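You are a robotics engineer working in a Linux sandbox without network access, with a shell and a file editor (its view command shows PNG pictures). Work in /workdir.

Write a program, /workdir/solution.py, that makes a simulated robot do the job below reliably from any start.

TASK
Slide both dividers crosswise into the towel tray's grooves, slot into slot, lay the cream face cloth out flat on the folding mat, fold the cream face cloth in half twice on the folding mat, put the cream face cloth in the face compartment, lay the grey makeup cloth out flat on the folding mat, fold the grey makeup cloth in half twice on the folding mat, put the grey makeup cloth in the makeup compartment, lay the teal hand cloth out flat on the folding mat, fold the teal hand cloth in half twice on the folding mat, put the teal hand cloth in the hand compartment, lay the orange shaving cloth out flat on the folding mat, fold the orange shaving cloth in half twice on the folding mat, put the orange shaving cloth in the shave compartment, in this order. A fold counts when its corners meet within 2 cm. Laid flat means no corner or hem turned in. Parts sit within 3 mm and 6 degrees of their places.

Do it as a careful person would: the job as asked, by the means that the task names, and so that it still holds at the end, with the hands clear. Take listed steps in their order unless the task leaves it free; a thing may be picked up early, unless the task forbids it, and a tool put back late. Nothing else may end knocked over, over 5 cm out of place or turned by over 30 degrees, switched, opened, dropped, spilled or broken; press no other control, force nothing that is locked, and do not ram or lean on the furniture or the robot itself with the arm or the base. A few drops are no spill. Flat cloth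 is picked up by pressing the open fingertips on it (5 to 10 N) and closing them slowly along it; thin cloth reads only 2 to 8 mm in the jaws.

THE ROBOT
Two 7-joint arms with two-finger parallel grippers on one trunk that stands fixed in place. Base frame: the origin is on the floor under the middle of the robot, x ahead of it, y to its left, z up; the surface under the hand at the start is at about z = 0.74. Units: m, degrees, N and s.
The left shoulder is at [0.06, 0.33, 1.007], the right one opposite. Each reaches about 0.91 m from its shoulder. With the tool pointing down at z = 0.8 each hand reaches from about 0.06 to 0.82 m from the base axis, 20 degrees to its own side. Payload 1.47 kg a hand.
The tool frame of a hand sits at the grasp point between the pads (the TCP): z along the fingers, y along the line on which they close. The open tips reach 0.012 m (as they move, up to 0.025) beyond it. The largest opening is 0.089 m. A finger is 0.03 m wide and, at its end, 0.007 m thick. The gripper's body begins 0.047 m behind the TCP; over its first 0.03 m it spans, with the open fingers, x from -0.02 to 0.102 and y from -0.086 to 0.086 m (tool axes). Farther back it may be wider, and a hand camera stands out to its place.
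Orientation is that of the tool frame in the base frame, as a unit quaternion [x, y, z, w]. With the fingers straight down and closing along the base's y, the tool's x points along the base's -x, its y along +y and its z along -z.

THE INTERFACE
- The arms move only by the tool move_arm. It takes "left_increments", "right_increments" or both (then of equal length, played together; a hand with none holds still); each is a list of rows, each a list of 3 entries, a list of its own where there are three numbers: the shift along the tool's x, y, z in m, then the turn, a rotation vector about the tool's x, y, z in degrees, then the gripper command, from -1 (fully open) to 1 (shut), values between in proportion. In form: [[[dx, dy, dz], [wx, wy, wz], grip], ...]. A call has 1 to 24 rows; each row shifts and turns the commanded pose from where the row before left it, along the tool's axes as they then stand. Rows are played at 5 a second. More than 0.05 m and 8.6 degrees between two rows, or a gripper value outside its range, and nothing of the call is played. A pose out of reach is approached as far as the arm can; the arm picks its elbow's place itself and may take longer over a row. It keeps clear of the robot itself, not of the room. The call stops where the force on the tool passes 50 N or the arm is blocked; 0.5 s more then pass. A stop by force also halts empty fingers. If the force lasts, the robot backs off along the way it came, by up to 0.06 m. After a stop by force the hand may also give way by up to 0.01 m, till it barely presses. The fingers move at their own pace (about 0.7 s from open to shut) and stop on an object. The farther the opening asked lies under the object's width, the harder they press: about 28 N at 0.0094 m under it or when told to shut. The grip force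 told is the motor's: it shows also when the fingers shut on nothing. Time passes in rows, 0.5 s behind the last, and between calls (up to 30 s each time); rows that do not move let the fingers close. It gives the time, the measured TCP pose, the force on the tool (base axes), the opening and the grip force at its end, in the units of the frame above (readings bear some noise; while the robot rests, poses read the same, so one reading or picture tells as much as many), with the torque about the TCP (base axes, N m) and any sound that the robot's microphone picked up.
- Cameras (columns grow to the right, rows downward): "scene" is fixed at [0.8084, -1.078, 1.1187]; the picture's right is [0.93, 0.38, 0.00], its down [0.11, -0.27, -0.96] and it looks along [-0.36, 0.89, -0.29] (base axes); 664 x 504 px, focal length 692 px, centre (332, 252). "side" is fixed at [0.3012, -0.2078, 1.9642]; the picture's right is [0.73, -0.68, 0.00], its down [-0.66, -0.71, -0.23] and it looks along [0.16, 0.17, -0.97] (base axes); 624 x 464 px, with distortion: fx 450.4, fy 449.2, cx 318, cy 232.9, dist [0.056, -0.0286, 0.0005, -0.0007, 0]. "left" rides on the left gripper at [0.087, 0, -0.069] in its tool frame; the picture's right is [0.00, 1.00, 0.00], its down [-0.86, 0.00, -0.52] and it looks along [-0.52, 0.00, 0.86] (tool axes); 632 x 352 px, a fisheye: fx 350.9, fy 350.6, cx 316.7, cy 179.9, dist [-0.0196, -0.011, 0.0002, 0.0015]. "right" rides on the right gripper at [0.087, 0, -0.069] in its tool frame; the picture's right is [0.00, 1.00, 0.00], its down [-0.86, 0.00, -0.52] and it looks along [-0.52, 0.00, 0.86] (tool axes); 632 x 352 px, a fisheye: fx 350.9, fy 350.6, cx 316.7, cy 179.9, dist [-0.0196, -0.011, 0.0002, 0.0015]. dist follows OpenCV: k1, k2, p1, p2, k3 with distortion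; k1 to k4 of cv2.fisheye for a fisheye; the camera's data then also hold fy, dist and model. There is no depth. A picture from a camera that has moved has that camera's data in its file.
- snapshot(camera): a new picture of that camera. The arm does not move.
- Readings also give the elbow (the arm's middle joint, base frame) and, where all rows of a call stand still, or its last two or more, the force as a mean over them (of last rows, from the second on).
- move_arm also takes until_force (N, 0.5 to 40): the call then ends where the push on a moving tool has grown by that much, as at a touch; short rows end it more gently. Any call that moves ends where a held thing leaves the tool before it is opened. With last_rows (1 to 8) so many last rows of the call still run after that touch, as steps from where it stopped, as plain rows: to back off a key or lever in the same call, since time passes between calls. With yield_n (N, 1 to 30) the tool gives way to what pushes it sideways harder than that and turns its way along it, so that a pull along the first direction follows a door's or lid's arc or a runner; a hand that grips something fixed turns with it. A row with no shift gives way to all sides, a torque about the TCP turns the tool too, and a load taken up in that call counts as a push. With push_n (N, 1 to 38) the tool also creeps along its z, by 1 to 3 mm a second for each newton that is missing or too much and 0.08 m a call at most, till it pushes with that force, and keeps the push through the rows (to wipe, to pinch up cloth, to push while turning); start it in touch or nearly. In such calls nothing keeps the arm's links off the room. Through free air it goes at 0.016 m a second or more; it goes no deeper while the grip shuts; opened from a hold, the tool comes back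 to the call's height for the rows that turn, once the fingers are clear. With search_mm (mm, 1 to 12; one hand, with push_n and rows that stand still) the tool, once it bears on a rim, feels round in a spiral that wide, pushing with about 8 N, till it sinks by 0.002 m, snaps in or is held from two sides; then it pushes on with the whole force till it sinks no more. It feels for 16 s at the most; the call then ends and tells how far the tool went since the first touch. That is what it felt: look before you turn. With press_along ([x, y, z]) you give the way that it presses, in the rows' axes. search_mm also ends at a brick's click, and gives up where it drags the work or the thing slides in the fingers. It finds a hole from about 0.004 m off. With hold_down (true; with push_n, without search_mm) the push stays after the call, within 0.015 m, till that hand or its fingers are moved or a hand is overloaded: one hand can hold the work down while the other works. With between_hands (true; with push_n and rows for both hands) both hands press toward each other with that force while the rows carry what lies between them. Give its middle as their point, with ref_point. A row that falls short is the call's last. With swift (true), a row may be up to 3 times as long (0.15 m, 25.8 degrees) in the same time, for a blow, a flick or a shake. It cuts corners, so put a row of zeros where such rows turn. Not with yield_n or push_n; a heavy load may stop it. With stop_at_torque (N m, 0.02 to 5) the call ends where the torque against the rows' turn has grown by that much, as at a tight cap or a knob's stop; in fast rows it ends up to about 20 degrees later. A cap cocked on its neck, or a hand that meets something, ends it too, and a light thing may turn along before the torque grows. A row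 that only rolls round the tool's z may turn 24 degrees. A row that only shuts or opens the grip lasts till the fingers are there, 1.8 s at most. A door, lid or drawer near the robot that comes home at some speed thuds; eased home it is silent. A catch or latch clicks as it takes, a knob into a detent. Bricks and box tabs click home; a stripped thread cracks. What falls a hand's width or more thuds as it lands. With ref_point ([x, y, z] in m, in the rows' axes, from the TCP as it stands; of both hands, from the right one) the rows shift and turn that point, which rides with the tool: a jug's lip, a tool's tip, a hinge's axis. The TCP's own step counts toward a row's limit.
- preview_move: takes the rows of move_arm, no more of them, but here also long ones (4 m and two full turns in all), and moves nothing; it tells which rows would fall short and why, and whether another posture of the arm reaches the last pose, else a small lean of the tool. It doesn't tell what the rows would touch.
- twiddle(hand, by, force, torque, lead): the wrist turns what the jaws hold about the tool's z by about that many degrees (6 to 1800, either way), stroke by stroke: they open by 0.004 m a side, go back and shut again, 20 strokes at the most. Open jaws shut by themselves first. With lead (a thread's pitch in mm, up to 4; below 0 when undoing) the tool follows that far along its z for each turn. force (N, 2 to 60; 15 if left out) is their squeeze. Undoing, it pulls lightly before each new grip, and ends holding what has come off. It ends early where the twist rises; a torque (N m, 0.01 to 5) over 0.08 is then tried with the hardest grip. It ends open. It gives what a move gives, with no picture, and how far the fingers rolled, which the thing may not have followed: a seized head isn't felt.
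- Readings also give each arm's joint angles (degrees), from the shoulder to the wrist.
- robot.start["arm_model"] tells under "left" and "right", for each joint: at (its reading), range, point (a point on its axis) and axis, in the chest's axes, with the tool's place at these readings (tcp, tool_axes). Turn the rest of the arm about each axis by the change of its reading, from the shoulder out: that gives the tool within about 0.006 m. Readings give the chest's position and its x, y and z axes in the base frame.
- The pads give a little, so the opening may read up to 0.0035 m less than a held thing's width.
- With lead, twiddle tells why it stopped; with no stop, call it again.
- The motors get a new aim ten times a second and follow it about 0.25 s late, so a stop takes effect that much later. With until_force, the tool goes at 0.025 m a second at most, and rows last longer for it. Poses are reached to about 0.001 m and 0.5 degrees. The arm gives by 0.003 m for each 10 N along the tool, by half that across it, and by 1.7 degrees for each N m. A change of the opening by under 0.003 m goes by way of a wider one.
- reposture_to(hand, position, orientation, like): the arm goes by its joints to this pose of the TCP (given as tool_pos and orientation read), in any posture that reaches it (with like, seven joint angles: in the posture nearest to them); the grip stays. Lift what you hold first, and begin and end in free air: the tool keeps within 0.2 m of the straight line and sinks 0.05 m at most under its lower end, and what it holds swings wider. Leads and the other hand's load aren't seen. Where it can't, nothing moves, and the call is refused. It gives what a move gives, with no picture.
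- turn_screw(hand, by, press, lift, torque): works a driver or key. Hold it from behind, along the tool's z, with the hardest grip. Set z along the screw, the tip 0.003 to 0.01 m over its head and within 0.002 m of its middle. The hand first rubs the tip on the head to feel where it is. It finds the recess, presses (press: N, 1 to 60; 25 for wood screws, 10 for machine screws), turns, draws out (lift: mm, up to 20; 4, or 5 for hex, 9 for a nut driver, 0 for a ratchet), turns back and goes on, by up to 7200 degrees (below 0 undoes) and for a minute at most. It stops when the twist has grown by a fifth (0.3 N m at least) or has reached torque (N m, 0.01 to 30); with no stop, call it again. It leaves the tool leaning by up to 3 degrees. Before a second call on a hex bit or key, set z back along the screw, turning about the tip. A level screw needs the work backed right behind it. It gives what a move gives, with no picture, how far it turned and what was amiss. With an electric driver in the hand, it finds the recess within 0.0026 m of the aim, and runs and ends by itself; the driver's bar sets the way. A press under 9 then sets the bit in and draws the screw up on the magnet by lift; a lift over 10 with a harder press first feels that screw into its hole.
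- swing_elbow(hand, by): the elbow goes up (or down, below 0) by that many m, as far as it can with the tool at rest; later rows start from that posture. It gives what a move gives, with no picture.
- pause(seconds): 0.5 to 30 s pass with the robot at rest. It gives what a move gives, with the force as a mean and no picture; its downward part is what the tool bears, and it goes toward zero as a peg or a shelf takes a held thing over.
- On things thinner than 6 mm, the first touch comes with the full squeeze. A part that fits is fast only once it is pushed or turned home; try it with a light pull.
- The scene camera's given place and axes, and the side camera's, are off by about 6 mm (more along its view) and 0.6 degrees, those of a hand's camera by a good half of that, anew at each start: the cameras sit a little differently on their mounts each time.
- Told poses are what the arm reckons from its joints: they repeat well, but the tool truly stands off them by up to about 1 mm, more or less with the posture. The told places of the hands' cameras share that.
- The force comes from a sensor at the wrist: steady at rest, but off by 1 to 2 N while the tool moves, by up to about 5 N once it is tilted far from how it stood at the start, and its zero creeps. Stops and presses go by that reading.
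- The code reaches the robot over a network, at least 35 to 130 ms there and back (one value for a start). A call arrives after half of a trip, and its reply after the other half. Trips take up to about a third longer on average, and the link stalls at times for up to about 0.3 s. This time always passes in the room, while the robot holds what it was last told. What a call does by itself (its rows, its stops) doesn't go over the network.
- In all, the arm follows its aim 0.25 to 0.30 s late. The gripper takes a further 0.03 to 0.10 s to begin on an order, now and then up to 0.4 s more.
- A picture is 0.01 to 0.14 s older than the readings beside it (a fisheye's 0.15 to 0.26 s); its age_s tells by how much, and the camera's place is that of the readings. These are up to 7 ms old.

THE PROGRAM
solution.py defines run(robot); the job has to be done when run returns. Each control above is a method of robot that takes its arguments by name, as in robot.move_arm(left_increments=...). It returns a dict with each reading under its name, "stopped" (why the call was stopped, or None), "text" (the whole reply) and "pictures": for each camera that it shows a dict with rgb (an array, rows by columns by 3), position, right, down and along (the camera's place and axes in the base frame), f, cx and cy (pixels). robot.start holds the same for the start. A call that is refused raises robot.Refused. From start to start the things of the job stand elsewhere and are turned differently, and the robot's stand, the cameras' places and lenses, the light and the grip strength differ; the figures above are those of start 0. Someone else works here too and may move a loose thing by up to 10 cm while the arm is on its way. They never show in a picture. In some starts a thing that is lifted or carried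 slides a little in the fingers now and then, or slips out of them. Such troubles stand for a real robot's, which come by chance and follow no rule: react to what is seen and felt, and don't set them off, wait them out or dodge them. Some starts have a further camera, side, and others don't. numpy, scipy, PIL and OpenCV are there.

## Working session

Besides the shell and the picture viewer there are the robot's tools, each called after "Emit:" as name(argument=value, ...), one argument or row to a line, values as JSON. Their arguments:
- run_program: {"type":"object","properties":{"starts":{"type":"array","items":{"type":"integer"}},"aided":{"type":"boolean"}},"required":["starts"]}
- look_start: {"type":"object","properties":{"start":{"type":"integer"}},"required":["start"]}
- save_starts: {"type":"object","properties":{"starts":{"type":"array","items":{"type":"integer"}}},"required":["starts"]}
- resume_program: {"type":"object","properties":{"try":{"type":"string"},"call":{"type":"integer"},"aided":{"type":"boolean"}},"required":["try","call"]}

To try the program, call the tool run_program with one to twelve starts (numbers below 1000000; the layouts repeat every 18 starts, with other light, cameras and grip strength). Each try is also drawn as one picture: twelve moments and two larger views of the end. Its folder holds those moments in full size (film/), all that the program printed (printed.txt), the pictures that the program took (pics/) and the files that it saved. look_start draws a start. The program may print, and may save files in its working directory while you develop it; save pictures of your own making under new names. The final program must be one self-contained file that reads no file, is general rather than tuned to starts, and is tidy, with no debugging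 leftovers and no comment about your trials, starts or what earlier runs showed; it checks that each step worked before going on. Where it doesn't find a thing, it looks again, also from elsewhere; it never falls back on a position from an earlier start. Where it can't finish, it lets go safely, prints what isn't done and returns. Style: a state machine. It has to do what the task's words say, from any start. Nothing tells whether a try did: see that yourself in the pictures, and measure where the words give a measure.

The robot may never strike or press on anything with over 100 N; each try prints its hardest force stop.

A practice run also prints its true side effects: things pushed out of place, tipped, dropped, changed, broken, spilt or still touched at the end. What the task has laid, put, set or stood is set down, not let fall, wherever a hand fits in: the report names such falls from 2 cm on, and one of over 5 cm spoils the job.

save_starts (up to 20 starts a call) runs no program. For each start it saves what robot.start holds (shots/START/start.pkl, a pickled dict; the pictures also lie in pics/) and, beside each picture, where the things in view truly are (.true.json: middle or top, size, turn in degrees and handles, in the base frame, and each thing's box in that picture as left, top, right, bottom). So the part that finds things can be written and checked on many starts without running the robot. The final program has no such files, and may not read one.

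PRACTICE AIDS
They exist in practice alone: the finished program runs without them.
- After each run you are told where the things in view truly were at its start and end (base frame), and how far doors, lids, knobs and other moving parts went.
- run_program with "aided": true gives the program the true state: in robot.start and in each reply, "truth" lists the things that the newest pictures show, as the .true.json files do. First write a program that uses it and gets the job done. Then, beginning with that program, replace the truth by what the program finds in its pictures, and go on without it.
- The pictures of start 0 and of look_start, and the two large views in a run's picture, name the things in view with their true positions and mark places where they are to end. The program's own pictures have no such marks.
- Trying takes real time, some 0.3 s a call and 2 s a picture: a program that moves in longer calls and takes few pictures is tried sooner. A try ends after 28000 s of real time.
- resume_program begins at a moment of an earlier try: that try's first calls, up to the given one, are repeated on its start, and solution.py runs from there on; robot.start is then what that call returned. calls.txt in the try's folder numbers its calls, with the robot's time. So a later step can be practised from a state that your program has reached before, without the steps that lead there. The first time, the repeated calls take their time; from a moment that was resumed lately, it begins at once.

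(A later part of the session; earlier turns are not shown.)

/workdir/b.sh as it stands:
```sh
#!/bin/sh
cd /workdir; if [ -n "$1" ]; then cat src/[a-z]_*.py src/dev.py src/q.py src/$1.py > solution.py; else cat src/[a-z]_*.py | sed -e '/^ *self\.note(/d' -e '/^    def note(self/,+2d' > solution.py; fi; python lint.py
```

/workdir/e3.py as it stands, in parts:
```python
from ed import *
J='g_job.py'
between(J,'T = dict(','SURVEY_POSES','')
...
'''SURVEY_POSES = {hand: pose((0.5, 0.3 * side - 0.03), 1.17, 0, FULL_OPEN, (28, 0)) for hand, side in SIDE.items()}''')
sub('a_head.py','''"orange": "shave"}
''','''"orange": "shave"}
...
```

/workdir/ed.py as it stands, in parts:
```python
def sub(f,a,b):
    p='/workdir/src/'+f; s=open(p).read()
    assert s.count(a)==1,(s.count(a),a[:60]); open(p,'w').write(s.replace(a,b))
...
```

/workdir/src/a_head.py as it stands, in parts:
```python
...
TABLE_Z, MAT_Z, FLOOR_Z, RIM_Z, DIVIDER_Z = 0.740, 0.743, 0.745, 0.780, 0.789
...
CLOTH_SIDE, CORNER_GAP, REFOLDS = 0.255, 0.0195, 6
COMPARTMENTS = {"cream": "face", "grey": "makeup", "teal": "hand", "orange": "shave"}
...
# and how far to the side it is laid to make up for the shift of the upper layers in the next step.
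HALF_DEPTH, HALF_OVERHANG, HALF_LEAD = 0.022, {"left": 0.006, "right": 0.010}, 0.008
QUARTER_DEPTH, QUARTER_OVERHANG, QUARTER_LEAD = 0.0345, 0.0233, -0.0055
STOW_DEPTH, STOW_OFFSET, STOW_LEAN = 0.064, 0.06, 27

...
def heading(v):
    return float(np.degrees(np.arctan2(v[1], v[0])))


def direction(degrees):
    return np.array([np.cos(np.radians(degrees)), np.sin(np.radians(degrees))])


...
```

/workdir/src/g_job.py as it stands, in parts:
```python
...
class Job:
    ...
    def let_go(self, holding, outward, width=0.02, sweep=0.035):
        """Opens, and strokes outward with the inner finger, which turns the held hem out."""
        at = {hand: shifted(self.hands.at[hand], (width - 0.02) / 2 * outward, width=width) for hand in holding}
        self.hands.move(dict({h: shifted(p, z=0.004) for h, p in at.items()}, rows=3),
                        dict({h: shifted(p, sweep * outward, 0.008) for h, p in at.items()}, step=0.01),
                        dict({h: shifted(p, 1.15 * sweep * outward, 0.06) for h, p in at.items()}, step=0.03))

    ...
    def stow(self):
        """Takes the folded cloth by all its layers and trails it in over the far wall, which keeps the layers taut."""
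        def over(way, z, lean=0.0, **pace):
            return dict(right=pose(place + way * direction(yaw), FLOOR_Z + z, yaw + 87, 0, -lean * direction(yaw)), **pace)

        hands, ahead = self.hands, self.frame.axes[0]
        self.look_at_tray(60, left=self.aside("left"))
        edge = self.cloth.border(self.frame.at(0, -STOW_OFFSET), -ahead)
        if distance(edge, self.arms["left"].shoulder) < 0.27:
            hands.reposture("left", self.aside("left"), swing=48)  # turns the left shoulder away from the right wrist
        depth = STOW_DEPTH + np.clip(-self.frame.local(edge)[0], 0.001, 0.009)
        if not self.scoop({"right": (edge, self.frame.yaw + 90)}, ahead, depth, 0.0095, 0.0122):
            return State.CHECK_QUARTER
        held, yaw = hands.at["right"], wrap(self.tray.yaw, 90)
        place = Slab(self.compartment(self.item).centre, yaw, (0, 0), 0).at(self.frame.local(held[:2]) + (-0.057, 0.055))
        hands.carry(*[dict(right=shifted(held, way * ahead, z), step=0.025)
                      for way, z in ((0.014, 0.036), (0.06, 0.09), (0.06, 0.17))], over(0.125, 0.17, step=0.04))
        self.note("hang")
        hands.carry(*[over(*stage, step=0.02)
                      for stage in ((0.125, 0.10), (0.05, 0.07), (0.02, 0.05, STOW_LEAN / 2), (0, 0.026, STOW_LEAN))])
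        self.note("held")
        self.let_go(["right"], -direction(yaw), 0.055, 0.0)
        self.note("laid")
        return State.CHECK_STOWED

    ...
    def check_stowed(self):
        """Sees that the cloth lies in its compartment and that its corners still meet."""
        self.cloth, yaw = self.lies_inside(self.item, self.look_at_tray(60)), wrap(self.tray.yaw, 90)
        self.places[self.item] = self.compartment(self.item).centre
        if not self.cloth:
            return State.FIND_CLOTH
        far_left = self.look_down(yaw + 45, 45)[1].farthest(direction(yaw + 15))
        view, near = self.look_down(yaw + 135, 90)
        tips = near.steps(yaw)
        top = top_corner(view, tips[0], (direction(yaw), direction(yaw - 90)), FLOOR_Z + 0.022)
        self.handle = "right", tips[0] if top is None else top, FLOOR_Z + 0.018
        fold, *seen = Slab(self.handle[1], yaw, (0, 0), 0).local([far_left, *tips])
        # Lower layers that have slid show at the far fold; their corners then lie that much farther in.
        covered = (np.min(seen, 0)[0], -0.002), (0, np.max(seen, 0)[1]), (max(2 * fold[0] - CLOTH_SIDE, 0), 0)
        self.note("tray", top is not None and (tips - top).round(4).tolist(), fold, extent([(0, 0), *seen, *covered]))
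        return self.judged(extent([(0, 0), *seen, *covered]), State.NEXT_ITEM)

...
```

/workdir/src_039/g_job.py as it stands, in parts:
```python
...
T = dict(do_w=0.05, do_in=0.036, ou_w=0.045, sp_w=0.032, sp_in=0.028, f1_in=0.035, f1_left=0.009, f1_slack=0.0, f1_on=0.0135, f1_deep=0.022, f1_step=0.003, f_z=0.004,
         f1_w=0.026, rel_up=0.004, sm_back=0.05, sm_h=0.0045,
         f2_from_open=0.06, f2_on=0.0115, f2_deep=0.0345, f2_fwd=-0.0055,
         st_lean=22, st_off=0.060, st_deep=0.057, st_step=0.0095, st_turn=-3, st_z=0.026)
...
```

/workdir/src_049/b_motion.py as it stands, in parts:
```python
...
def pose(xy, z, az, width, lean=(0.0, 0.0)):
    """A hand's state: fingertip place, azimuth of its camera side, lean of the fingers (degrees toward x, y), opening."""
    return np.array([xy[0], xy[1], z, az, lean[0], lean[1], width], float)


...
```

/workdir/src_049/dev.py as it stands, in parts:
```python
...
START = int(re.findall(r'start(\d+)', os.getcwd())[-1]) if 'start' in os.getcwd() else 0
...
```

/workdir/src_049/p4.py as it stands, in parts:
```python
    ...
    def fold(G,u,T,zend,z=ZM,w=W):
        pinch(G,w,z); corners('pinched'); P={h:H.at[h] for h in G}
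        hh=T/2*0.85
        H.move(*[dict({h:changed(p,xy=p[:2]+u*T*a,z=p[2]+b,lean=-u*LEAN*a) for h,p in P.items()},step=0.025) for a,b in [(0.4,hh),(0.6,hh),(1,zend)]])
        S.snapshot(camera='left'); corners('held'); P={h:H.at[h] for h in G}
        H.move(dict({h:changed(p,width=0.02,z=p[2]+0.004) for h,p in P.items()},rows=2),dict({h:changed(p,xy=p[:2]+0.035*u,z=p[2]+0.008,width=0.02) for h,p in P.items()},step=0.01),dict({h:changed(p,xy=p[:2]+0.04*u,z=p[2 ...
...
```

View /workdir/v/a.png

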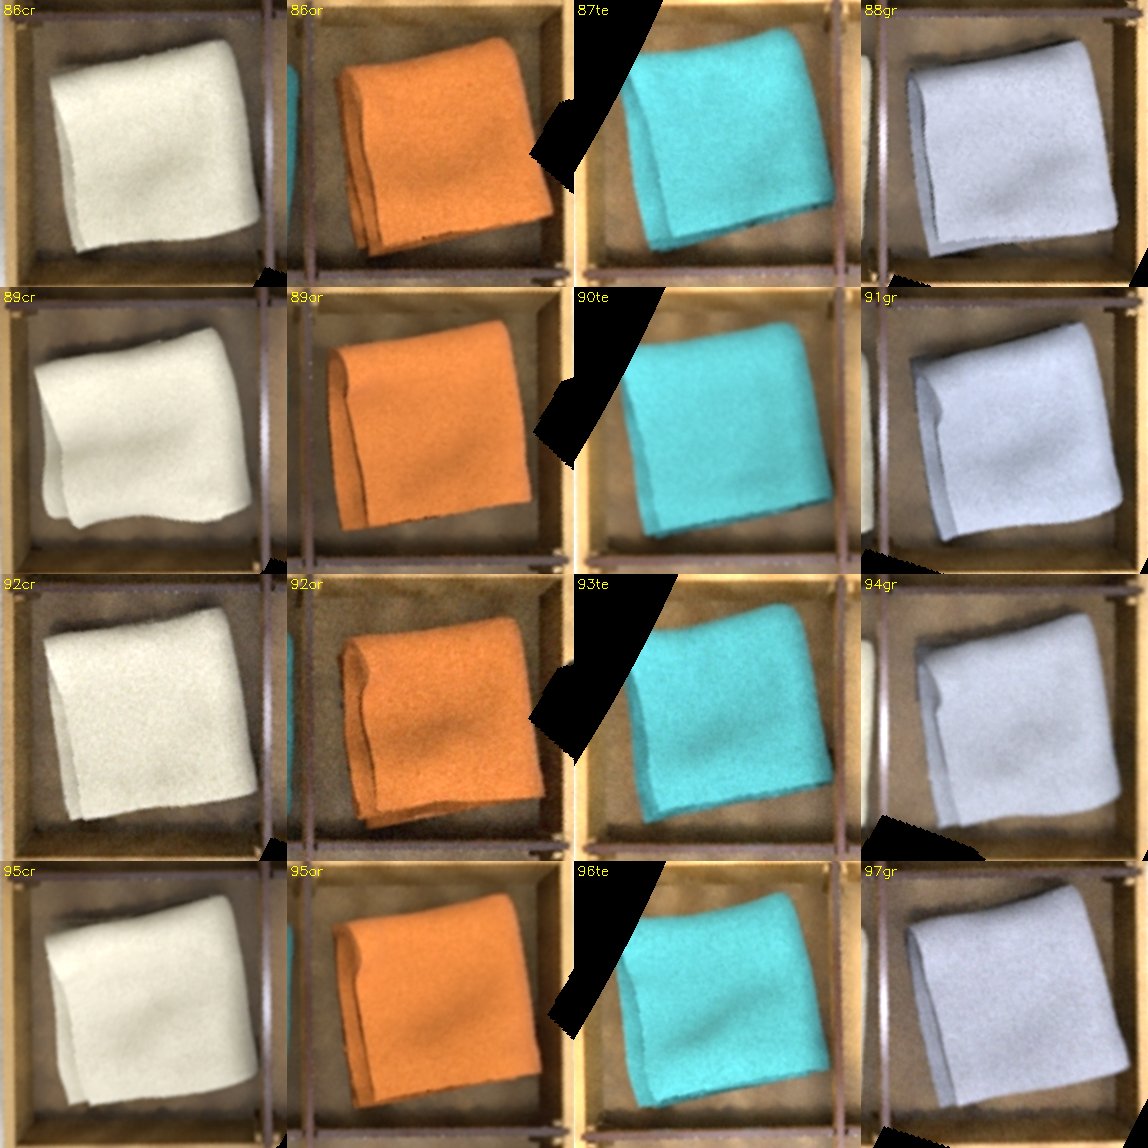

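```bash
cd /workdir; python - <<'E'
from ed import *
sub('a_head.py','STOW_DEPTH, STOW_OFFSET, STOW_LEAN = 0.064, 0.06, 27','''
# For stowing: how deep and how far from its corners the folded cloth is taken, how far the hand leans as it lets go,
# and by how many degrees the cloth, held off its middle, trails askew.
STOW_DEPTH, STOW_OFFSET, STOW_LEAN, STOW_SKEW = 0.064, 0.028, 27, 11''')
sub('a_head.py','0.010}, 0.008','0.010}, 0.009')
sub('a_head.py','0.0345, 0.0233,','0.0345, 0.020,')
sub('g_job.py','''            return dict(right=pose(place + way * direction(yaw), FLOOR_Z + z, yaw + 87, 0, -lean * direction(yaw)), **pace)''','''            return dict(right=pose(place + way * track, FLOOR_Z + z, heading(track) + 87, 0, -lean * track), **pace)''')
sub('g_job.py','''(-0.057, 0.055))
''','''(-0.053, 0.06))
        track = direction(yaw - STOW_SKEW)
''')
sub('g_job.py','self.let_go(["right"], -direction(yaw), 0.055, 0.0)','self.let_go(["right"], -track, 0.055, 0.0)')
sub('g_job.py','''        covered = (np.min(seen, 0)[0], -0.002), (0, np.max(seen, 0)[1]), (max(2 * fold[0] - CLOTH_SIDE, 0), 0)
''','''        nearest, leftmost, slid = np.min(seen, 0)[0], np.max(seen, 0)[1], max(2 * fold[0] - CLOTH_SIDE, 0)
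        covered = (nearest, -0.002), (0, leftmost), (slid, leftmost / 2)
''')
sub('g_job.py','"""Takes the folded cloth by all its layers and trails it in over the far wall, which keeps the layers taut."""','"""Takes all layers near their corners and trails them in over the far wall, which keeps them taut."""')
E
cat > src/x6.py <<'E'
CORNER_GAP=.03
class Exp(Dev):
    LIMIT=1100; SNAP=(); LOOPS=12
    def tune(s):
        k=START+list(COMPARTMENTS).index(s.item)
        T['STOW_OFFSET']=globals()['STOW_OFFSET']=(.028,.019)[k%2]; globals()['STOW_SKEW']=(11,14)[k%2]
E
./b.sh x6; grep "STOW\|scoop" runs/050_start3189/trace.txt | cut -c1-170 | head -6
```

```text
built ok 1711 lines
   . scoop 0.0041 0.0037 | 
   . scoop 0.0082 | 
@120 t=244 cream CHECK_QUARTER -> STOW [[-143,134,13],[-141,122,26],[-126,128,3],[-140,133,8]] open0.27 top39 d[6,16,18,21,21,28]
   . scoop 0.015 | 
@133 t=274 cream STOW -> CHECK_STOWED [[-79,-255,13],[-80,-271,30],[-67,-260,5],[-81,-257,6]] open0.25 top47 d[8,14,15,23,28,30]
@143 t=283 cream CHECK_STOWED -> NEXT_ITEM [[-79,-255,13],[-80,-271,30],[-67,-260,5],[-81,-257,6]] open0.25 top47 d[8,14,15,23,28,30]
```

Emit:
run_program(
  starts=[3198,3199,3200,3201,3202,3203,3204,3205,3206,3207,3208,3209],
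  aided=true,
)

```text
start 3198: the program ran to its end; ended at 729 s after 341 calls; force stops 0; side effects: none; picture: runs/051_start3198/film.png
truly, at the start (base frame, m): short tray divider middle [0.695, -0.37, 0.766], turned -90.0 degrees; long tray divider middle [0.735, -0.37, 0.766], turned -90.0 degrees; cream face cloth middle [0.394, 0.348, 0.759], its own corners [[0.314, 0.286, 0.743], [0.412, 0.312, 0.742], [0.49, 0.313, 0.746], [0.343, 0.471, 0.748]], 38% lying open; folding mat top [0.415, 0.05, 0.743], turned -90.0 degrees; face compartment top [0.389, -0.255, 0.745], turned -90.0 degrees; grey makeup cloth middle [0.703, 0.374, 0.759], its own corners [[0.756, 0.299, 0.743], [0.755, 0.401, 0.744], [0.748, 0.463, 0.743], [0.589, 0.323, 0.747]], 37% lying open; makeup compartment top [0.389, -0.426, 0.745], turned -90.0 degrees; teal hand cloth middle [0.672, 0.163, 0.758], its own corners [[0.676, 0.252, 0.749], [0.727, 0.16, 0.743], [0.54, 0.115, 0.746], [0.752, 0.082, 0.745]], 37% lying open; hand compartment top [0.57, -0.255, 0.745], turned -90.0 degrees; orange shaving cloth middle [0.646, -0.061, 0.759], its own corners [[0.585, 0.019, 0.743], [0.601, -0.076, 0.743], [0.6, -0.151, 0.745], [0.772, -0.018, 0.749]], 39% lying open; shave compartment top [0.57, -0.426, 0.745], turned -90.0 degrees; bamboo towel tray middle [0.48, -0.34, 0.76], turned -90.0 degrees
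truly, at the end (base frame, m): short tray divider middle [0.482, -0.348, 0.767], turned -90.0 degrees; long tray divider middle [0.481, -0.347, 0.767], turned 0.0 degrees; cream face cloth middle [0.388, -0.26, 0.758], its own corners [[0.336, -0.202, 0.766], [0.333, -0.193, 0.76], [0.329, -0.191, 0.752], [0.324, -0.2, 0.748]], 27% lying open; folding mat top [0.415, 0.05, 0.743], turned -90.0 degrees; face compartment top [0.391, -0.262, 0.745], turned -90.0 degrees; grey makeup cloth middle [0.39, -0.432, 0.758], its own corners [[0.338, -0.378, 0.768], [0.338, -0.365, 0.764], [0.336, -0.363, 0.755], [0.323, -0.373, 0.751]], 27% lying open; makeup compartment top [0.391, -0.433, 0.745], turned -90.0 degrees; teal hand cloth middle [0.567, -0.26, 0.758], its own corners [[0.516, -0.2, 0.766], [0.514, -0.191, 0.76], [0.512, -0.189, 0.754], [0.506, -0.198, 0.748]], 27% lying open; hand compartment top [0.572, -0.262, 0.745], turned -90.0 degrees; orange shaving cloth middle [0.568, -0.429, 0.759], its own corners [[0.518, -0.357, 0.753], [0.505, -0.369, 0.749], [0.519, -0.373, 0.769], [0.517, -0.362, 0.764]], 27% lying open; shave compartment top [0.572, -0.433, 0.745], turned -90.0 degrees; bamboo towel tray middle [0.481, -0.348, 0.76], turned -90.0 degrees
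Done: the dividers sit and the four cloths are stowed.
wall 1795 began 07:35:13

start 3199: the program ran to its end; ended at 794 s after 378 calls; force stops 0; side effects: none; picture: runs/051_start3199/film.png
truly, at the start (base frame, m): short tray divider middle [0.695, -0.37, 0.766], turned -90.0 degrees; long tray divider middle [0.735, -0.37, 0.766], turned -90.0 degrees; cream face cloth middle [0.366, 0.338, 0.759], its own corners [[0.294, 0.284, 0.743], [0.393, 0.267, 0.744], [0.458, 0.285, 0.743], [0.33, 0.457, 0.748]], 37% lying open; folding mat top [0.415, 0.05, 0.743], turned -90.0 degrees; face compartment top [0.389, -0.255, 0.745], turned -90.0 degrees; grey makeup cloth middle [0.714, 0.391, 0.76], its own corners [[0.777, 0.313, 0.743], [0.752, 0.406, 0.742], [0.741, 0.488, 0.745], [0.603, 0.328, 0.748]], 36% lying open; makeup compartment top [0.389, -0.426, 0.745], turned -90.0 degrees; teal hand cloth middle [0.672, 0.163, 0.758], its own corners [[0.676, 0.252, 0.749], [0.727, 0.16, 0.743], [0.54, 0.115, 0.746], [0.752, 0.082, 0.745]], 37% lying open; hand compartment top [0.57, -0.255, 0.745], turned -90.0 degrees; orange shaving cloth middle [0.646, -0.061, 0.759], its own corners [[0.585, 0.019, 0.743], [0.601, -0.076, 0.743], [0.6, -0.151, 0.745], [0.772, -0.018, 0.749]], 39% lying open; shave compartment top [0.57, -0.426, 0.745], turned -90.0 degrees; bamboo towel tray middle [0.48, -0.34, 0.76], turned -90.0 degrees
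truly, at the end (base frame, m): short tray divider middle [0.481, -0.348, 0.767], turned -90.0 degrees; long tray divider middle [0.481, -0.348, 0.767], turned 0.0 degrees; cream face cloth middle [0.386, -0.258, 0.759], its own corners [[0.334, -0.202, 0.766], [0.335, -0.187, 0.759], [0.323, -0.195, 0.752], [0.322, -0.2, 0.748]], 27% lying open; folding mat top [0.415, 0.05, 0.743], turned -90.0 degrees; face compartment top [0.39, -0.263, 0.745], turned -90.0 degrees; grey makeup cloth middle [0.388, -0.431, 0.759], its own corners [[0.336, -0.371, 0.765], [0.335, -0.355, 0.759], [0.333, -0.363, 0.752], [0.34, -0.367, 0.748]], 27% lying open; makeup compartment top [0.39, -0.434, 0.745], turned -90.0 degrees; teal hand cloth middle [0.564, -0.254, 0.759], its own corners [[0.503, -0.191, 0.752], [0.508, -0.187, 0.757], [0.51, -0.2, 0.77], [0.499, -0.198, 0.748]], 26% lying open; hand compartment top [0.571, -0.262, 0.745], turned -90.0 degrees; orange shaving cloth middle [0.569, -0.43, 0.759], its own corners [[0.512, -0.364, 0.752], [0.509, -0.37, 0.748], [0.516, -0.374, 0.766], [0.515, -0.359, 0.758]], 27% lying open; shave compartment top [0.571, -0.433, 0.745], turned -90.0 degrees; bamboo towel tray middle [0.481, -0.348, 0.76], turned -90.0 degrees
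Done: the dividers sit and the four cloths are stowed.
wall 1927 began 07:35:06

start 3200: the program ran to its end; ended at 748 s after 357 calls; force stops 0; side effects: none; picture: runs/051_start3200/film.png
truly, at the start (base frame, m): short tray divider middle [0.695, -0.37, 0.766], turned -90.0 degrees; long tray divider middle [0.735, -0.37, 0.766], turned -90.0 degrees; cream face cloth middle [0.376, 0.374, 0.759], its own corners [[0.306, 0.32, 0.743], [0.402, 0.301, 0.744], [0.463, 0.316, 0.743], [0.341, 0.495, 0.748]], 37% lying open; folding mat top [0.415, 0.05, 0.743], turned -90.0 degrees; face compartment top [0.389, -0.255, 0.745], turned -90.0 degrees; grey makeup cloth middle [0.673, 0.418, 0.761], its own corners [[0.732, 0.34, 0.743], [0.712, 0.437, 0.742], [0.719, 0.505, 0.746], [0.553, 0.372, 0.747]], 36% lying open; makeup compartment top [0.389, -0.426, 0.745], turned -90.0 degrees; teal hand cloth middle [0.68, 0.174, 0.757], its own corners [[0.665, 0.262, 0.746], [0.734, 0.185, 0.743], [0.549, 0.108, 0.749], [0.779, 0.102, 0.746]], 39% lying open; hand compartment top [0.57, -0.255, 0.745], turned -90.0 degrees; orange shaving cloth middle [0.646, -0.061, 0.759], its own corners [[0.585, 0.019, 0.743], [0.601, -0.076, 0.743], [0.6, -0.151, 0.745], [0.772, -0.018, 0.749]], 39% lying open; shave compartment top [0.57, -0.426, 0.745], turned -90.0 degrees; bamboo towel tray middle [0.48, -0.34, 0.76], turned -90.0 degrees
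truly, at the end (base frame, m): short tray divider middle [0.487, -0.345, 0.767], turned -89.0 degrees; long tray divider middle [0.487, -0.345, 0.767], turned 1.0 degrees; cream face cloth middle [0.393, -0.257, 0.758], its own corners [[0.333, -0.191, 0.759], [0.329, -0.195, 0.754], [0.328, -0.201, 0.748], [0.334, -0.203, 0.766]], 26% lying open; folding mat top [0.415, 0.05, 0.743], turned -90.0 degrees; face compartment top [0.395, -0.261, 0.745], turned -89.0 degrees; grey makeup cloth middle [0.395, -0.428, 0.758], its own corners [[0.339, -0.361, 0.752], [0.339, -0.358, 0.758], [0.338, -0.373, 0.767], [0.332, -0.369, 0.748]], 27% lying open; makeup compartment top [0.397, -0.432, 0.745], turned -89.0 degrees; teal hand cloth middle [0.571, -0.258, 0.757], its own corners [[0.512, -0.196, 0.748], [0.514, -0.194, 0.754], [0.506, -0.196, 0.758], [0.504, -0.216, 0.765]], 27% lying open; hand compartment top [0.576, -0.259, 0.745], turned -89.0 degrees; orange shaving cloth middle [0.575, -0.423, 0.759], its own corners [[0.512, -0.363, 0.751], [0.509, -0.369, 0.748], [0.52, -0.369, 0.766], [0.519, -0.354, 0.758]], 27% lying open; shave compartment top [0.578, -0.43, 0.745], turned -89.0 degrees; bamboo towel tray middle [0.487, -0.345, 0.76], turned -89.0 degrees
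Done: the dividers sit and the four cloths are stowed.
wall 1875 began 07:34:31

start 3201: the program ran to its end; ended at 752 s after 352 calls; force stops 0; side effects: none; picture: runs/051_start3201/film.png
truly, at the start (base frame, m): short tray divider middle [0.745, -0.32, 0.766], turned -90.0 degrees; long tray divider middle [0.785, -0.32, 0.766], turned -90.0 degrees; cream face cloth middle [0.45, 0.422, 0.761], its own corners [[0.38, 0.353, 0.743], [0.474, 0.386, 0.743], [0.547, 0.408, 0.745], [0.382, 0.534, 0.746]], 35% lying open; folding mat top [0.465, 0.1, 0.743], turned -90.0 degrees; face compartment top [0.439, -0.205, 0.745], turned -90.0 degrees; grey makeup cloth middle [0.732, 0.439, 0.758], its own corners [[0.759, 0.317, 0.744], [0.778, 0.452, 0.743], [0.775, 0.53, 0.746], [0.61, 0.399, 0.749]], 41% lying open; makeup compartment top [0.439, -0.376, 0.745], turned -90.0 degrees; teal hand cloth middle [0.722, 0.213, 0.758], its own corners [[0.726, 0.302, 0.749], [0.777, 0.21, 0.743], [0.59, 0.165, 0.746], [0.802, 0.132, 0.745]], 37% lying open; hand compartment top [0.62, -0.205, 0.745], turned -90.0 degrees; orange shaving cloth middle [0.696, -0.011, 0.759], its own corners [[0.635, 0.069, 0.743], [0.651, -0.026, 0.743], [0.65, -0.101, 0.745], [0.822, 0.032, 0.749]], 39% lying open; shave compartment top [0.62, -0.376, 0.745], turned -90.0 degrees; bamboo towel tray middle [0.53, -0.29, 0.76], turned -90.0 degrees
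truly, at the end (base frame, m): short tray divider middle [0.531, -0.296, 0.767], turned -90.0 degrees; long tray divider middle [0.531, -0.295, 0.767], turned 0.0 degrees; cream face cloth middle [0.439, -0.208, 0.76], its own corners [[0.383, -0.141, 0.753], [0.38, -0.145, 0.758], [0.4, -0.147, 0.786], [0.378, -0.152, 0.748]], 26% lying open; folding mat top [0.465, 0.1, 0.743], turned -90.0 degrees; face compartment top [0.441, -0.21, 0.745], turned -90.0 degrees; grey makeup cloth middle [0.434, -0.378, 0.758], its own corners [[0.375, -0.31, 0.759], [0.378, -0.308, 0.753], [0.38, -0.314, 0.748], [0.376, -0.321, 0.765]], 26% lying open; makeup compartment top [0.44, -0.381, 0.745], turned -90.0 degrees; teal hand cloth middle [0.613, -0.208, 0.759], its own corners [[0.556, -0.136, 0.753], [0.558, -0.141, 0.759], [0.562, -0.147, 0.774], [0.558, -0.145, 0.748]], 26% lying open; hand compartment top [0.622, -0.211, 0.745], turned -90.0 degrees; orange shaving cloth middle [0.617, -0.379, 0.759], its own corners [[0.561, -0.312, 0.759], [0.561, -0.324, 0.767], [0.568, -0.316, 0.748], [0.563, -0.31, 0.754]], 26% lying open; shave compartment top [0.621, -0.382, 0.745], turned -90.0 degrees; bamboo towel tray middle [0.531, -0.296, 0.76], turned -90.0 degrees
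Done: the dividers sit and the four cloths are stowed.
wall 1875 began 07:35:11

start 3202: the program ran to its end; ended at 765 s after 360 calls; force stops 0; side effects: none; picture: runs/051_start3202/film.png
truly, at the start (base frame, m): short tray divider middle [0.695, -0.32, 0.766], turned -90.0 degrees; long tray divider middle [0.735, -0.32, 0.766], turned -90.0 degrees; cream face cloth middle [0.401, 0.401, 0.76], its own corners [[0.329, 0.329, 0.743], [0.423, 0.364, 0.743], [0.499, 0.387, 0.745], [0.328, 0.507, 0.749]], 35% lying open; folding mat top [0.415, 0.1, 0.743], turned -90.0 degrees; face compartment top [0.389, -0.205, 0.745], turned -90.0 degrees; grey makeup cloth middle [0.689, 0.469, 0.76], its own corners [[0.749, 0.384, 0.764], [0.731, 0.485, 0.743], [0.717, 0.567, 0.746], [0.582, 0.405, 0.749]], 35% lying open; makeup compartment top [0.389, -0.376, 0.745], turned -90.0 degrees; teal hand cloth middle [0.698, 0.219, 0.758], its own corners [[0.704, 0.313, 0.757], [0.749, 0.213, 0.743], [0.559, 0.175, 0.747], [0.776, 0.14, 0.743]], 37% lying open; hand compartment top [0.57, -0.205, 0.745], turned -90.0 degrees; orange shaving cloth middle [0.646, -0.011, 0.759], its own corners [[0.585, 0.069, 0.743], [0.601, -0.026, 0.743], [0.6, -0.101, 0.745], [0.772, 0.032, 0.749]], 39% lying open; shave compartment top [0.57, -0.376, 0.745], turned -90.0 degrees; bamboo towel tray middle [0.48, -0.29, 0.76], turned -90.0 degrees
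truly, at the end (base frame, m): short tray divider middle [0.482, -0.296, 0.767], turned -90.0 degrees; long tray divider middle [0.482, -0.296, 0.767], turned 0.0 degrees; cream face cloth middle [0.387, -0.209, 0.758], its own corners [[0.333, -0.144, 0.753], [0.319, -0.146, 0.754], [0.33, -0.153, 0.767], [0.333, -0.149, 0.748]], 27% lying open; folding mat top [0.415, 0.1, 0.743], turned -90.0 degrees; face compartment top [0.391, -0.211, 0.745], turned -90.0 degrees; grey makeup cloth middle [0.389, -0.377, 0.758], its own corners [[0.337, -0.322, 0.767], [0.337, -0.309, 0.763], [0.331, -0.309, 0.754], [0.323, -0.319, 0.749]], 26% lying open; makeup compartment top [0.391, -0.382, 0.745], turned -90.0 degrees; teal hand cloth middle [0.566, -0.208, 0.758], its own corners [[0.515, -0.133, 0.754], [0.511, -0.139, 0.758], [0.511, -0.148, 0.767], [0.519, -0.143, 0.748]], 26% lying open; hand compartment top [0.572, -0.21, 0.745], turned -90.0 degrees; orange shaving cloth middle [0.568, -0.377, 0.759], its own corners [[0.516, -0.319, 0.765], [0.513, -0.311, 0.759], [0.506, -0.313, 0.753], [0.508, -0.315, 0.748]], 25% lying open; shave compartment top [0.572, -0.381, 0.745], turned -90.0 degrees; bamboo towel tray middle [0.481, -0.296, 0.76], turned -90.0 degrees
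Done: the dividers sit and the four cloths are stowed.
wall 1839 began 07:35:12

start 3203: the program ran to its end; ended at 715 s after 343 calls; force stops 0; side effects: none; picture: runs/051_start3203/film.png
truly, at the start (base frame, m): short tray divider middle [0.645, -0.27, 0.766], turned -90.0 degrees; long tray divider middle [0.685, -0.27, 0.766], turned -90.0 degrees; cream face cloth middle [0.328, 0.457, 0.759], its own corners [[0.256, 0.397, 0.743], [0.353, 0.396, 0.744], [0.414, 0.408, 0.743], [0.281, 0.578, 0.748]], 38% lying open; folding mat top [0.365, 0.15, 0.743], turned -90.0 degrees; face compartment top [0.34, -0.155, 0.745], turned -90.0 degrees; grey makeup cloth middle [0.654, 0.494, 0.759], its own corners [[0.708, 0.42, 0.743], [0.692, 0.505, 0.743], [0.701, 0.58, 0.744], [0.535, 0.443, 0.748]], 37% lying open; makeup compartment top [0.34, -0.325, 0.745], turned -90.0 degrees; teal hand cloth middle [0.624, 0.282, 0.758], its own corners [[0.635, 0.38, 0.751], [0.672, 0.273, 0.743], [0.487, 0.241, 0.746], [0.71, 0.195, 0.746]], 41% lying open; hand compartment top [0.521, -0.155, 0.745], turned -90.0 degrees; orange shaving cloth middle [0.596, 0.047, 0.76], its own corners [[0.536, 0.106, 0.744], [0.554, 0.032, 0.743], [0.553, -0.046, 0.746], [0.723, 0.087, 0.748]], 37% lying open; shave compartment top [0.521, -0.325, 0.745], turned -90.0 degrees; bamboo towel tray middle [0.43, -0.24, 0.76], turned -90.0 degrees
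truly, at the end (base frame, m): short tray divider middle [0.432, -0.246, 0.767], turned -90.0 degrees; long tray divider middle [0.432, -0.245, 0.767], turned 0.0 degrees; cream face cloth middle [0.339, -0.158, 0.759], its own corners [[0.288, -0.102, 0.767], [0.286, -0.09, 0.76], [0.276, -0.093, 0.752], [0.276, -0.1, 0.748]], 26% lying open; folding mat top [0.365, 0.15, 0.743], turned -90.0 degrees; face compartment top [0.341, -0.161, 0.745], turned -90.0 degrees; grey makeup cloth middle [0.342, -0.328, 0.758], its own corners [[0.281, -0.267, 0.748], [0.289, -0.256, 0.754], [0.287, -0.26, 0.759], [0.287, -0.268, 0.769]], 26% lying open; makeup compartment top [0.342, -0.332, 0.745], turned -90.0 degrees; teal hand cloth middle [0.52, -0.157, 0.758], its own corners [[0.483, -0.082, 0.753], [0.473, -0.091, 0.754], [0.47, -0.1, 0.765], [0.46, -0.094, 0.748]], 26% lying open; hand compartment top [0.522, -0.16, 0.745], turned -90.0 degrees; orange shaving cloth middle [0.522, -0.328, 0.758], its own corners [[0.468, -0.271, 0.766], [0.468, -0.258, 0.759], [0.464, -0.26, 0.753], [0.458, -0.269, 0.748]], 26% lying open; shave compartment top [0.523, -0.331, 0.745], turned -90.0 degrees; bamboo towel tray middle [0.432, -0.246, 0.76], turned -90.0 degrees
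Done: the dividers sit and the four cloths are stowed.
wall 1866 began 07:34:31

start 3204: the program ran to its end; ended at 817 s after 373 calls; force stops 0; side effects: none; picture: runs/051_start3204/film.png
truly, at the start (base frame, m): short tray divider middle [0.695, -0.37, 0.766], turned -90.0 degrees; long tray divider middle [0.735, -0.37, 0.766], turned -90.0 degrees; cream face cloth middle [0.365, 0.347, 0.758], its own corners [[0.293, 0.293, 0.743], [0.389, 0.271, 0.744], [0.455, 0.288, 0.743], [0.33, 0.472, 0.748]], 40% lying open; folding mat top [0.415, 0.05, 0.743], turned -90.0 degrees; face compartment top [0.389, -0.255, 0.745], turned -90.0 degrees; grey makeup cloth middle [0.69, 0.414, 0.76], its own corners [[0.758, 0.331, 0.743], [0.731, 0.436, 0.743], [0.71, 0.511, 0.746], [0.582, 0.347, 0.749]], 35% lying open; makeup compartment top [0.389, -0.426, 0.745], turned -90.0 degrees; teal hand cloth middle [0.663, 0.178, 0.758], its own corners [[0.659, 0.261, 0.747], [0.713, 0.177, 0.743], [0.532, 0.115, 0.747], [0.755, 0.107, 0.745]], 39% lying open; hand compartment top [0.57, -0.255, 0.745], turned -90.0 degrees; orange shaving cloth middle [0.646, -0.061, 0.759], its own corners [[0.585, 0.019, 0.743], [0.601, -0.076, 0.743], [0.6, -0.151, 0.745], [0.772, -0.018, 0.749]], 39% lying open; shave compartment top [0.57, -0.426, 0.745], turned -90.0 degrees; bamboo towel tray middle [0.48, -0.34, 0.76], turned -90.0 degrees
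truly, at the end (base frame, m): short tray divider middle [0.485, -0.346, 0.767], turned -90.0 degrees; long tray divider middle [0.485, -0.346, 0.767], turned 0.0 degrees; cream face cloth middle [0.392, -0.262, 0.758], its own corners [[0.342, -0.209, 0.766], [0.341, -0.195, 0.76], [0.327, -0.196, 0.753], [0.325, -0.203, 0.749]], 26% lying open; folding mat top [0.415, 0.05, 0.743], turned -90.0 degrees; face compartment top [0.394, -0.261, 0.745], turned -90.0 degrees; grey makeup cloth middle [0.389, -0.43, 0.759], its own corners [[0.336, -0.364, 0.756], [0.33, -0.364, 0.758], [0.341, -0.375, 0.787], [0.325, -0.374, 0.748]], 26% lying open; makeup compartment top [0.394, -0.432, 0.745], turned -90.0 degrees; teal hand cloth middle [0.567, -0.26, 0.758], its own corners [[0.508, -0.196, 0.759], [0.508, -0.204, 0.765], [0.509, -0.197, 0.748], [0.507, -0.191, 0.753]], 26% lying open; hand compartment top [0.575, -0.261, 0.745], turned -90.0 degrees; orange shaving cloth middle [0.57, -0.43, 0.757], its own corners [[0.503, -0.371, 0.748], [0.509, -0.36, 0.755], [0.51, -0.369, 0.76], [0.51, -0.38, 0.768]], 27% lying open; shave compartment top [0.575, -0.432, 0.745], turned -90.0 degrees; bamboo towel tray middle [0.485, -0.346, 0.76], turned -90.0 degrees
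Done: the dividers sit and the four cloths are stowed.
wall 1908 began 07:34:31

start 3205: the program ran to its end; ended at 1022 s after 479 calls; force stops 0; side effects: none; picture: runs/051_start3205/film.png
truly, at the start (base frame, m): short tray divider middle [0.645, -0.32, 0.766], turned -90.0 degrees; long tray divider middle [0.685, -0.32, 0.766], turned -90.0 degrees; cream face cloth middle [0.315, 0.419, 0.76], its own corners [[0.241, 0.363, 0.743], [0.326, 0.382, 0.743], [0.4, 0.372, 0.75], [0.267, 0.539, 0.749]], 37% lying open; folding mat top [0.365, 0.1, 0.743], turned -90.0 degrees; face compartment top [0.339, -0.205, 0.745], turned -90.0 degrees; grey makeup cloth middle [0.6, 0.478, 0.76], its own corners [[0.653, 0.403, 0.743], [0.637, 0.492, 0.743], [0.637, 0.569, 0.744], [0.485, 0.431, 0.748]], 37% lying open; makeup compartment top [0.339, -0.376, 0.745], turned -90.0 degrees; teal hand cloth middle [0.65, 0.234, 0.757], its own corners [[0.654, 0.325, 0.743], [0.709, 0.24, 0.743], [0.524, 0.165, 0.744], [0.746, 0.165, 0.744]], 38% lying open; hand compartment top [0.52, -0.205, 0.745], turned -90.0 degrees; orange shaving cloth middle [0.621, -0.004, 0.759], its own corners [[0.566, 0.079, 0.743], [0.588, -0.021, 0.742], [0.585, -0.096, 0.746], [0.741, 0.049, 0.747]], 37% lying open; shave compartment top [0.52, -0.376, 0.745], turned -90.0 degrees; bamboo towel tray middle [0.43, -0.29, 0.76], turned -90.0 degrees
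truly, at the end (base frame, m): short tray divider middle [0.433, -0.294, 0.767], turned -89.0 degrees; long tray divider middle [0.433, -0.294, 0.767], turned 1.0 degrees; cream face cloth middle [0.332, -0.208, 0.759], its own corners [[0.27, -0.145, 0.755], [0.265, -0.145, 0.761], [0.279, -0.152, 0.766], [0.278, -0.15, 0.748]], 26% lying open; folding mat top [0.365, 0.1, 0.743], turned -90.0 degrees; face compartment top [0.341, -0.21, 0.745], turned -89.0 degrees; grey makeup cloth middle [0.334, -0.377, 0.758], its own corners [[0.277, -0.323, 0.767], [0.279, -0.308, 0.759], [0.273, -0.306, 0.752], [0.28, -0.316, 0.748]], 26% lying open; makeup compartment top [0.343, -0.381, 0.745], turned -89.0 degrees; teal hand cloth middle [0.522, -0.202, 0.759], its own corners [[0.458, -0.143, 0.748], [0.455, -0.142, 0.753], [0.464, -0.151, 0.777], [0.471, -0.142, 0.748]], 25% lying open; hand compartment top [0.522, -0.207, 0.745], turned -89.0 degrees; orange shaving cloth middle [0.521, -0.376, 0.758], its own corners [[0.459, -0.311, 0.758], [0.46, -0.323, 0.768], [0.463, -0.319, 0.748], [0.46, -0.31, 0.753]], 26% lying open; shave compartment top [0.524, -0.378, 0.745], turned -89.0 degrees; bamboo towel tray middle [0.432, -0.294, 0.76], turned -89.0 degrees
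Done: the dividers sit and the four cloths are stowed.
wall 2402 began 07:35:12

start 3206: the program ran to its end; ended at 818 s after 400 calls; force stops 0; side effects: none; picture: runs/051_start3206/film.png
truly, at the start (base frame, m): short tray divider middle [0.695, -0.37, 0.766], turned -90.0 degrees; long tray divider middle [0.735, -0.37, 0.766], turned -90.0 degrees; cream face cloth middle [0.392, 0.36, 0.76], its own corners [[0.319, 0.306, 0.743], [0.413, 0.287, 0.744], [0.477, 0.304, 0.743], [0.361, 0.485, 0.749]], 37% lying open; folding mat top [0.415, 0.05, 0.743], turned -90.0 degrees; face compartment top [0.389, -0.255, 0.745], turned -90.0 degrees; grey makeup cloth middle [0.704, 0.432, 0.759], its own corners [[0.776, 0.376, 0.743], [0.737, 0.461, 0.743], [0.7, 0.536, 0.745], [0.609, 0.341, 0.749]], 38% lying open; makeup compartment top [0.389, -0.426, 0.745], turned -90.0 degrees; teal hand cloth middle [0.688, 0.158, 0.76], its own corners [[0.692, 0.243, 0.765], [0.751, 0.165, 0.743], [0.553, 0.125, 0.748], [0.762, 0.065, 0.746]], 38% lying open; hand compartment top [0.57, -0.255, 0.745], turned -90.0 degrees; orange shaving cloth middle [0.646, -0.061, 0.759], its own corners [[0.585, 0.019, 0.743], [0.601, -0.076, 0.743], [0.6, -0.151, 0.745], [0.772, -0.018, 0.749]], 39% lying open; shave compartment top [0.57, -0.426, 0.745], turned -90.0 degrees; bamboo towel tray middle [0.48, -0.34, 0.76], turned -90.0 degrees
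truly, at the end (base frame, m): short tray divider middle [0.482, -0.349, 0.767], turned -90.0 degrees; long tray divider middle [0.482, -0.348, 0.767], turned 0.0 degrees; cream face cloth middle [0.392, -0.264, 0.758], its own corners [[0.337, -0.214, 0.767], [0.338, -0.198, 0.759], [0.326, -0.203, 0.753], [0.322, -0.21, 0.748]], 27% lying open; folding mat top [0.415, 0.05, 0.743], turned -90.0 degrees; face compartment top [0.391, -0.264, 0.745], turned -90.0 degrees; grey makeup cloth middle [0.389, -0.433, 0.757], its own corners [[0.321, -0.377, 0.749], [0.329, -0.383, 0.766], [0.328, -0.371, 0.76], [0.328, -0.366, 0.752]], 27% lying open; makeup compartment top [0.392, -0.435, 0.745], turned -90.0 degrees; teal hand cloth middle [0.571, -0.263, 0.758], its own corners [[0.527, -0.187, 0.755], [0.514, -0.198, 0.75], [0.52, -0.207, 0.766], [0.522, -0.193, 0.758]], 26% lying open; hand compartment top [0.572, -0.263, 0.745], turned -90.0 degrees; orange shaving cloth middle [0.576, -0.431, 0.758], its own corners [[0.515, -0.37, 0.748], [0.521, -0.36, 0.755], [0.524, -0.361, 0.761], [0.513, -0.381, 0.765]], 27% lying open; shave compartment top [0.573, -0.434, 0.745], turned -90.0 degrees; bamboo towel tray middle [0.482, -0.349, 0.76], turned -90.0 degrees
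Done: the dividers sit and the four cloths are stowed.
wall 2010 began 07:34:31

start 3207: the program ran to its end; ended at 768 s after 360 calls; force stops 0; side effects: none; picture: runs/051_start3207/film.png
truly, at the start (base frame, m): short tray divider middle [0.645, -0.42, 0.766], turned -90.0 degrees; long tray divider middle [0.685, -0.42, 0.766], turned -90.0 degrees; cream face cloth middle [0.333, 0.323, 0.76], its own corners [[0.261, 0.267, 0.743], [0.354, 0.254, 0.744], [0.418, 0.27, 0.743], [0.292, 0.444, 0.748]], 37% lying open; folding mat top [0.365, 0.0, 0.743], turned -90.0 degrees; face compartment top [0.339, -0.305, 0.745], turned -90.0 degrees; grey makeup cloth middle [0.664, 0.337, 0.76], its own corners [[0.716, 0.264, 0.743], [0.734, 0.365, 0.744], [0.717, 0.422, 0.743], [0.546, 0.297, 0.748]], 36% lying open; makeup compartment top [0.339, -0.476, 0.745], turned -90.0 degrees; teal hand cloth middle [0.641, 0.128, 0.759], its own corners [[0.639, 0.209, 0.75], [0.695, 0.124, 0.743], [0.509, 0.09, 0.747], [0.723, 0.044, 0.746]], 37% lying open; hand compartment top [0.52, -0.305, 0.745], turned -90.0 degrees; orange shaving cloth middle [0.596, -0.111, 0.759], its own corners [[0.535, -0.031, 0.743], [0.551, -0.126, 0.743], [0.55, -0.201, 0.745], [0.722, -0.068, 0.749]], 39% lying open; shave compartment top [0.52, -0.476, 0.745], turned -90.0 degrees; bamboo towel tray middle [0.43, -0.39, 0.76], turned -90.0 degrees
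truly, at the end (base frame, m): short tray divider middle [0.434, -0.394, 0.767], turned -90.0 degrees; long tray divider middle [0.434, -0.394, 0.767], turned 0.0 degrees; cream face cloth middle [0.339, -0.306, 0.759], its own corners [[0.286, -0.252, 0.766], [0.284, -0.237, 0.758], [0.278, -0.24, 0.752], [0.278, -0.247, 0.748]], 26% lying open; folding mat top [0.365, 0.0, 0.743], turned -90.0 degrees; face compartment top [0.343, -0.309, 0.745], turned -90.0 degrees; grey makeup cloth middle [0.351, -0.477, 0.758], its own corners [[0.313, -0.404, 0.752], [0.296, -0.404, 0.753], [0.299, -0.412, 0.764], [0.294, -0.416, 0.748]], 27% lying open; makeup compartment top [0.344, -0.48, 0.745], turned -90.0 degrees; teal hand cloth middle [0.523, -0.303, 0.758], its own corners [[0.466, -0.236, 0.751], [0.46, -0.242, 0.748], [0.47, -0.246, 0.768], [0.469, -0.235, 0.759]], 26% lying open; hand compartment top [0.524, -0.309, 0.745], turned -90.0 degrees; orange shaving cloth middle [0.534, -0.474, 0.758], its own corners [[0.49, -0.4, 0.752], [0.48, -0.41, 0.749], [0.48, -0.41, 0.769], [0.476, -0.408, 0.758]], 26% lying open; shave compartment top [0.525, -0.48, 0.745], turned -90.0 degrees; bamboo towel tray middle [0.434, -0.395, 0.76], turned -90.0 degrees
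Done: the dividers sit and the four cloths are stowed.
wall 1853 began 07:35:12

start 3208: the program ran to its end; ended at 736 s after 350 calls; force stops 0; side effects: none; picture: runs/051_start3208/film.png
truly, at the start (base frame, m): short tray divider middle [0.645, -0.42, 0.766], turned -90.0 degrees; long tray divider middle [0.685, -0.42, 0.766], turned -90.0 degrees; cream face cloth middle [0.323, 0.295, 0.76], its own corners [[0.255, 0.229, 0.743], [0.34, 0.251, 0.743], [0.408, 0.245, 0.746], [0.283, 0.416, 0.748]], 37% lying open; folding mat top [0.365, 0.0, 0.743], turned -90.0 degrees; face compartment top [0.339, -0.305, 0.745], turned -90.0 degrees; grey makeup cloth middle [0.625, 0.327, 0.76], its own corners [[0.678, 0.252, 0.743], [0.662, 0.342, 0.743], [0.661, 0.418, 0.743], [0.51, 0.281, 0.748]], 36% lying open; makeup compartment top [0.339, -0.476, 0.745], turned -90.0 degrees; teal hand cloth middle [0.622, 0.113, 0.758], its own corners [[0.626, 0.202, 0.749], [0.677, 0.11, 0.743], [0.49, 0.065, 0.746], [0.702, 0.032, 0.745]], 37% lying open; hand compartment top [0.52, -0.305, 0.745], turned -90.0 degrees; orange shaving cloth middle [0.596, -0.111, 0.759], its own corners [[0.535, -0.031, 0.743], [0.551, -0.126, 0.743], [0.55, -0.201, 0.745], [0.722, -0.068, 0.749]], 39% lying open; shave compartment top [0.52, -0.476, 0.745], turned -90.0 degrees; bamboo towel tray middle [0.43, -0.39, 0.76], turned -90.0 degrees
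truly, at the end (base frame, m): short tray divider middle [0.431, -0.398, 0.767], turned -90.0 degrees; long tray divider middle [0.431, -0.398, 0.767], turned 0.0 degrees; cream face cloth middle [0.338, -0.309, 0.759], its own corners [[0.286, -0.254, 0.766], [0.287, -0.24, 0.759], [0.277, -0.244, 0.753], [0.275, -0.249, 0.748]], 27% lying open; folding mat top [0.365, 0.0, 0.743], turned -90.0 degrees; face compartment top [0.34, -0.313, 0.745], turned -90.0 degrees; grey makeup cloth middle [0.34, -0.479, 0.757], its own corners [[0.279, -0.419, 0.749], [0.278, -0.428, 0.764], [0.281, -0.415, 0.76], [0.286, -0.408, 0.753]], 26% lying open; makeup compartment top [0.341, -0.484, 0.745], turned -90.0 degrees; teal hand cloth middle [0.519, -0.31, 0.758], its own corners [[0.466, -0.242, 0.754], [0.465, -0.24, 0.76], [0.465, -0.252, 0.769], [0.46, -0.248, 0.748]], 27% lying open; hand compartment top [0.521, -0.313, 0.745], turned -90.0 degrees; orange shaving cloth middle [0.522, -0.479, 0.759], its own corners [[0.467, -0.412, 0.748], [0.473, -0.405, 0.754], [0.478, -0.406, 0.76], [0.466, -0.424, 0.761]], 26% lying open; shave compartment top [0.522, -0.484, 0.745], turned -90.0 degrees; bamboo towel tray middle [0.431, -0.398, 0.76], turned -90.0 degrees
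Done: the dividers sit and the four cloths are stowed.
wall 1856 began 07:34:31

start 3209: the program ran to its end; ended at 689 s after 330 calls; force stops 0; side effects: none; picture: runs/051_start3209/film.png
truly, at the start (base frame, m): short tray divider middle [0.695, -0.37, 0.766], turned -90.0 degrees; long tray divider middle [0.735, -0.37, 0.766], turned -90.0 degrees; cream face cloth middle [0.388, 0.357, 0.761], its own corners [[0.304, 0.298, 0.748], [0.405, 0.318, 0.743], [0.485, 0.331, 0.745], [0.327, 0.467, 0.749]], 35% lying open; folding mat top [0.415, 0.05, 0.743], turned -90.0 degrees; face compartment top [0.389, -0.255, 0.745], turned -90.0 degrees; grey makeup cloth middle [0.701, 0.392, 0.759], its own corners [[0.749, 0.306, 0.744], [0.752, 0.401, 0.743], [0.768, 0.47, 0.744], [0.569, 0.381, 0.748]], 39% lying open; makeup compartment top [0.389, -0.426, 0.745], turned -90.0 degrees; teal hand cloth middle [0.672, 0.163, 0.758], its own corners [[0.676, 0.252, 0.749], [0.727, 0.16, 0.743], [0.54, 0.115, 0.746], [0.752, 0.082, 0.745]], 37% lying open; hand compartment top [0.57, -0.255, 0.745], turned -90.0 degrees; orange shaving cloth middle [0.646, -0.061, 0.759], its own corners [[0.585, 0.019, 0.743], [0.601, -0.076, 0.743], [0.6, -0.151, 0.745], [0.772, -0.018, 0.749]], 39% lying open; shave compartment top [0.57, -0.426, 0.745], turned -90.0 degrees; bamboo towel tray middle [0.48, -0.34, 0.76], turned -90.0 degrees
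truly, at the end (base frame, m): short tray divider middle [0.486, -0.346, 0.767], turned -90.0 degrees; long tray divider middle [0.486, -0.346, 0.767], turned 0.0 degrees; cream face cloth middle [0.392, -0.258, 0.759], its own corners [[0.341, -0.202, 0.769], [0.34, -0.191, 0.763], [0.332, -0.19, 0.752], [0.325, -0.203, 0.748]], 27% lying open; folding mat top [0.415, 0.05, 0.743], turned -90.0 degrees; face compartment top [0.395, -0.261, 0.745], turned -90.0 degrees; grey makeup cloth middle [0.39, -0.428, 0.757], its own corners [[0.329, -0.364, 0.754], [0.336, -0.358, 0.759], [0.337, -0.372, 0.767], [0.325, -0.37, 0.748]], 26% lying open; makeup compartment top [0.396, -0.432, 0.745], turned -90.0 degrees; teal hand cloth middle [0.573, -0.257, 0.758], its own corners [[0.517, -0.204, 0.767], [0.514, -0.194, 0.758], [0.513, -0.189, 0.751], [0.51, -0.2, 0.748]], 25% lying open; hand compartment top [0.576, -0.26, 0.745], turned -90.0 degrees; orange shaving cloth middle [0.575, -0.426, 0.758], its own corners [[0.515, -0.363, 0.759], [0.513, -0.361, 0.753], [0.518, -0.364, 0.748], [0.518, -0.372, 0.765]], 26% lying open; shave compartment top [0.577, -0.431, 0.745], turned -90.0 degrees; bamboo towel tray middle [0.486, -0.346, 0.76], turned -90.0 degrees
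Done: the dividers sit and the four cloths are stowed.
wall 1781 began 07:34:31
```

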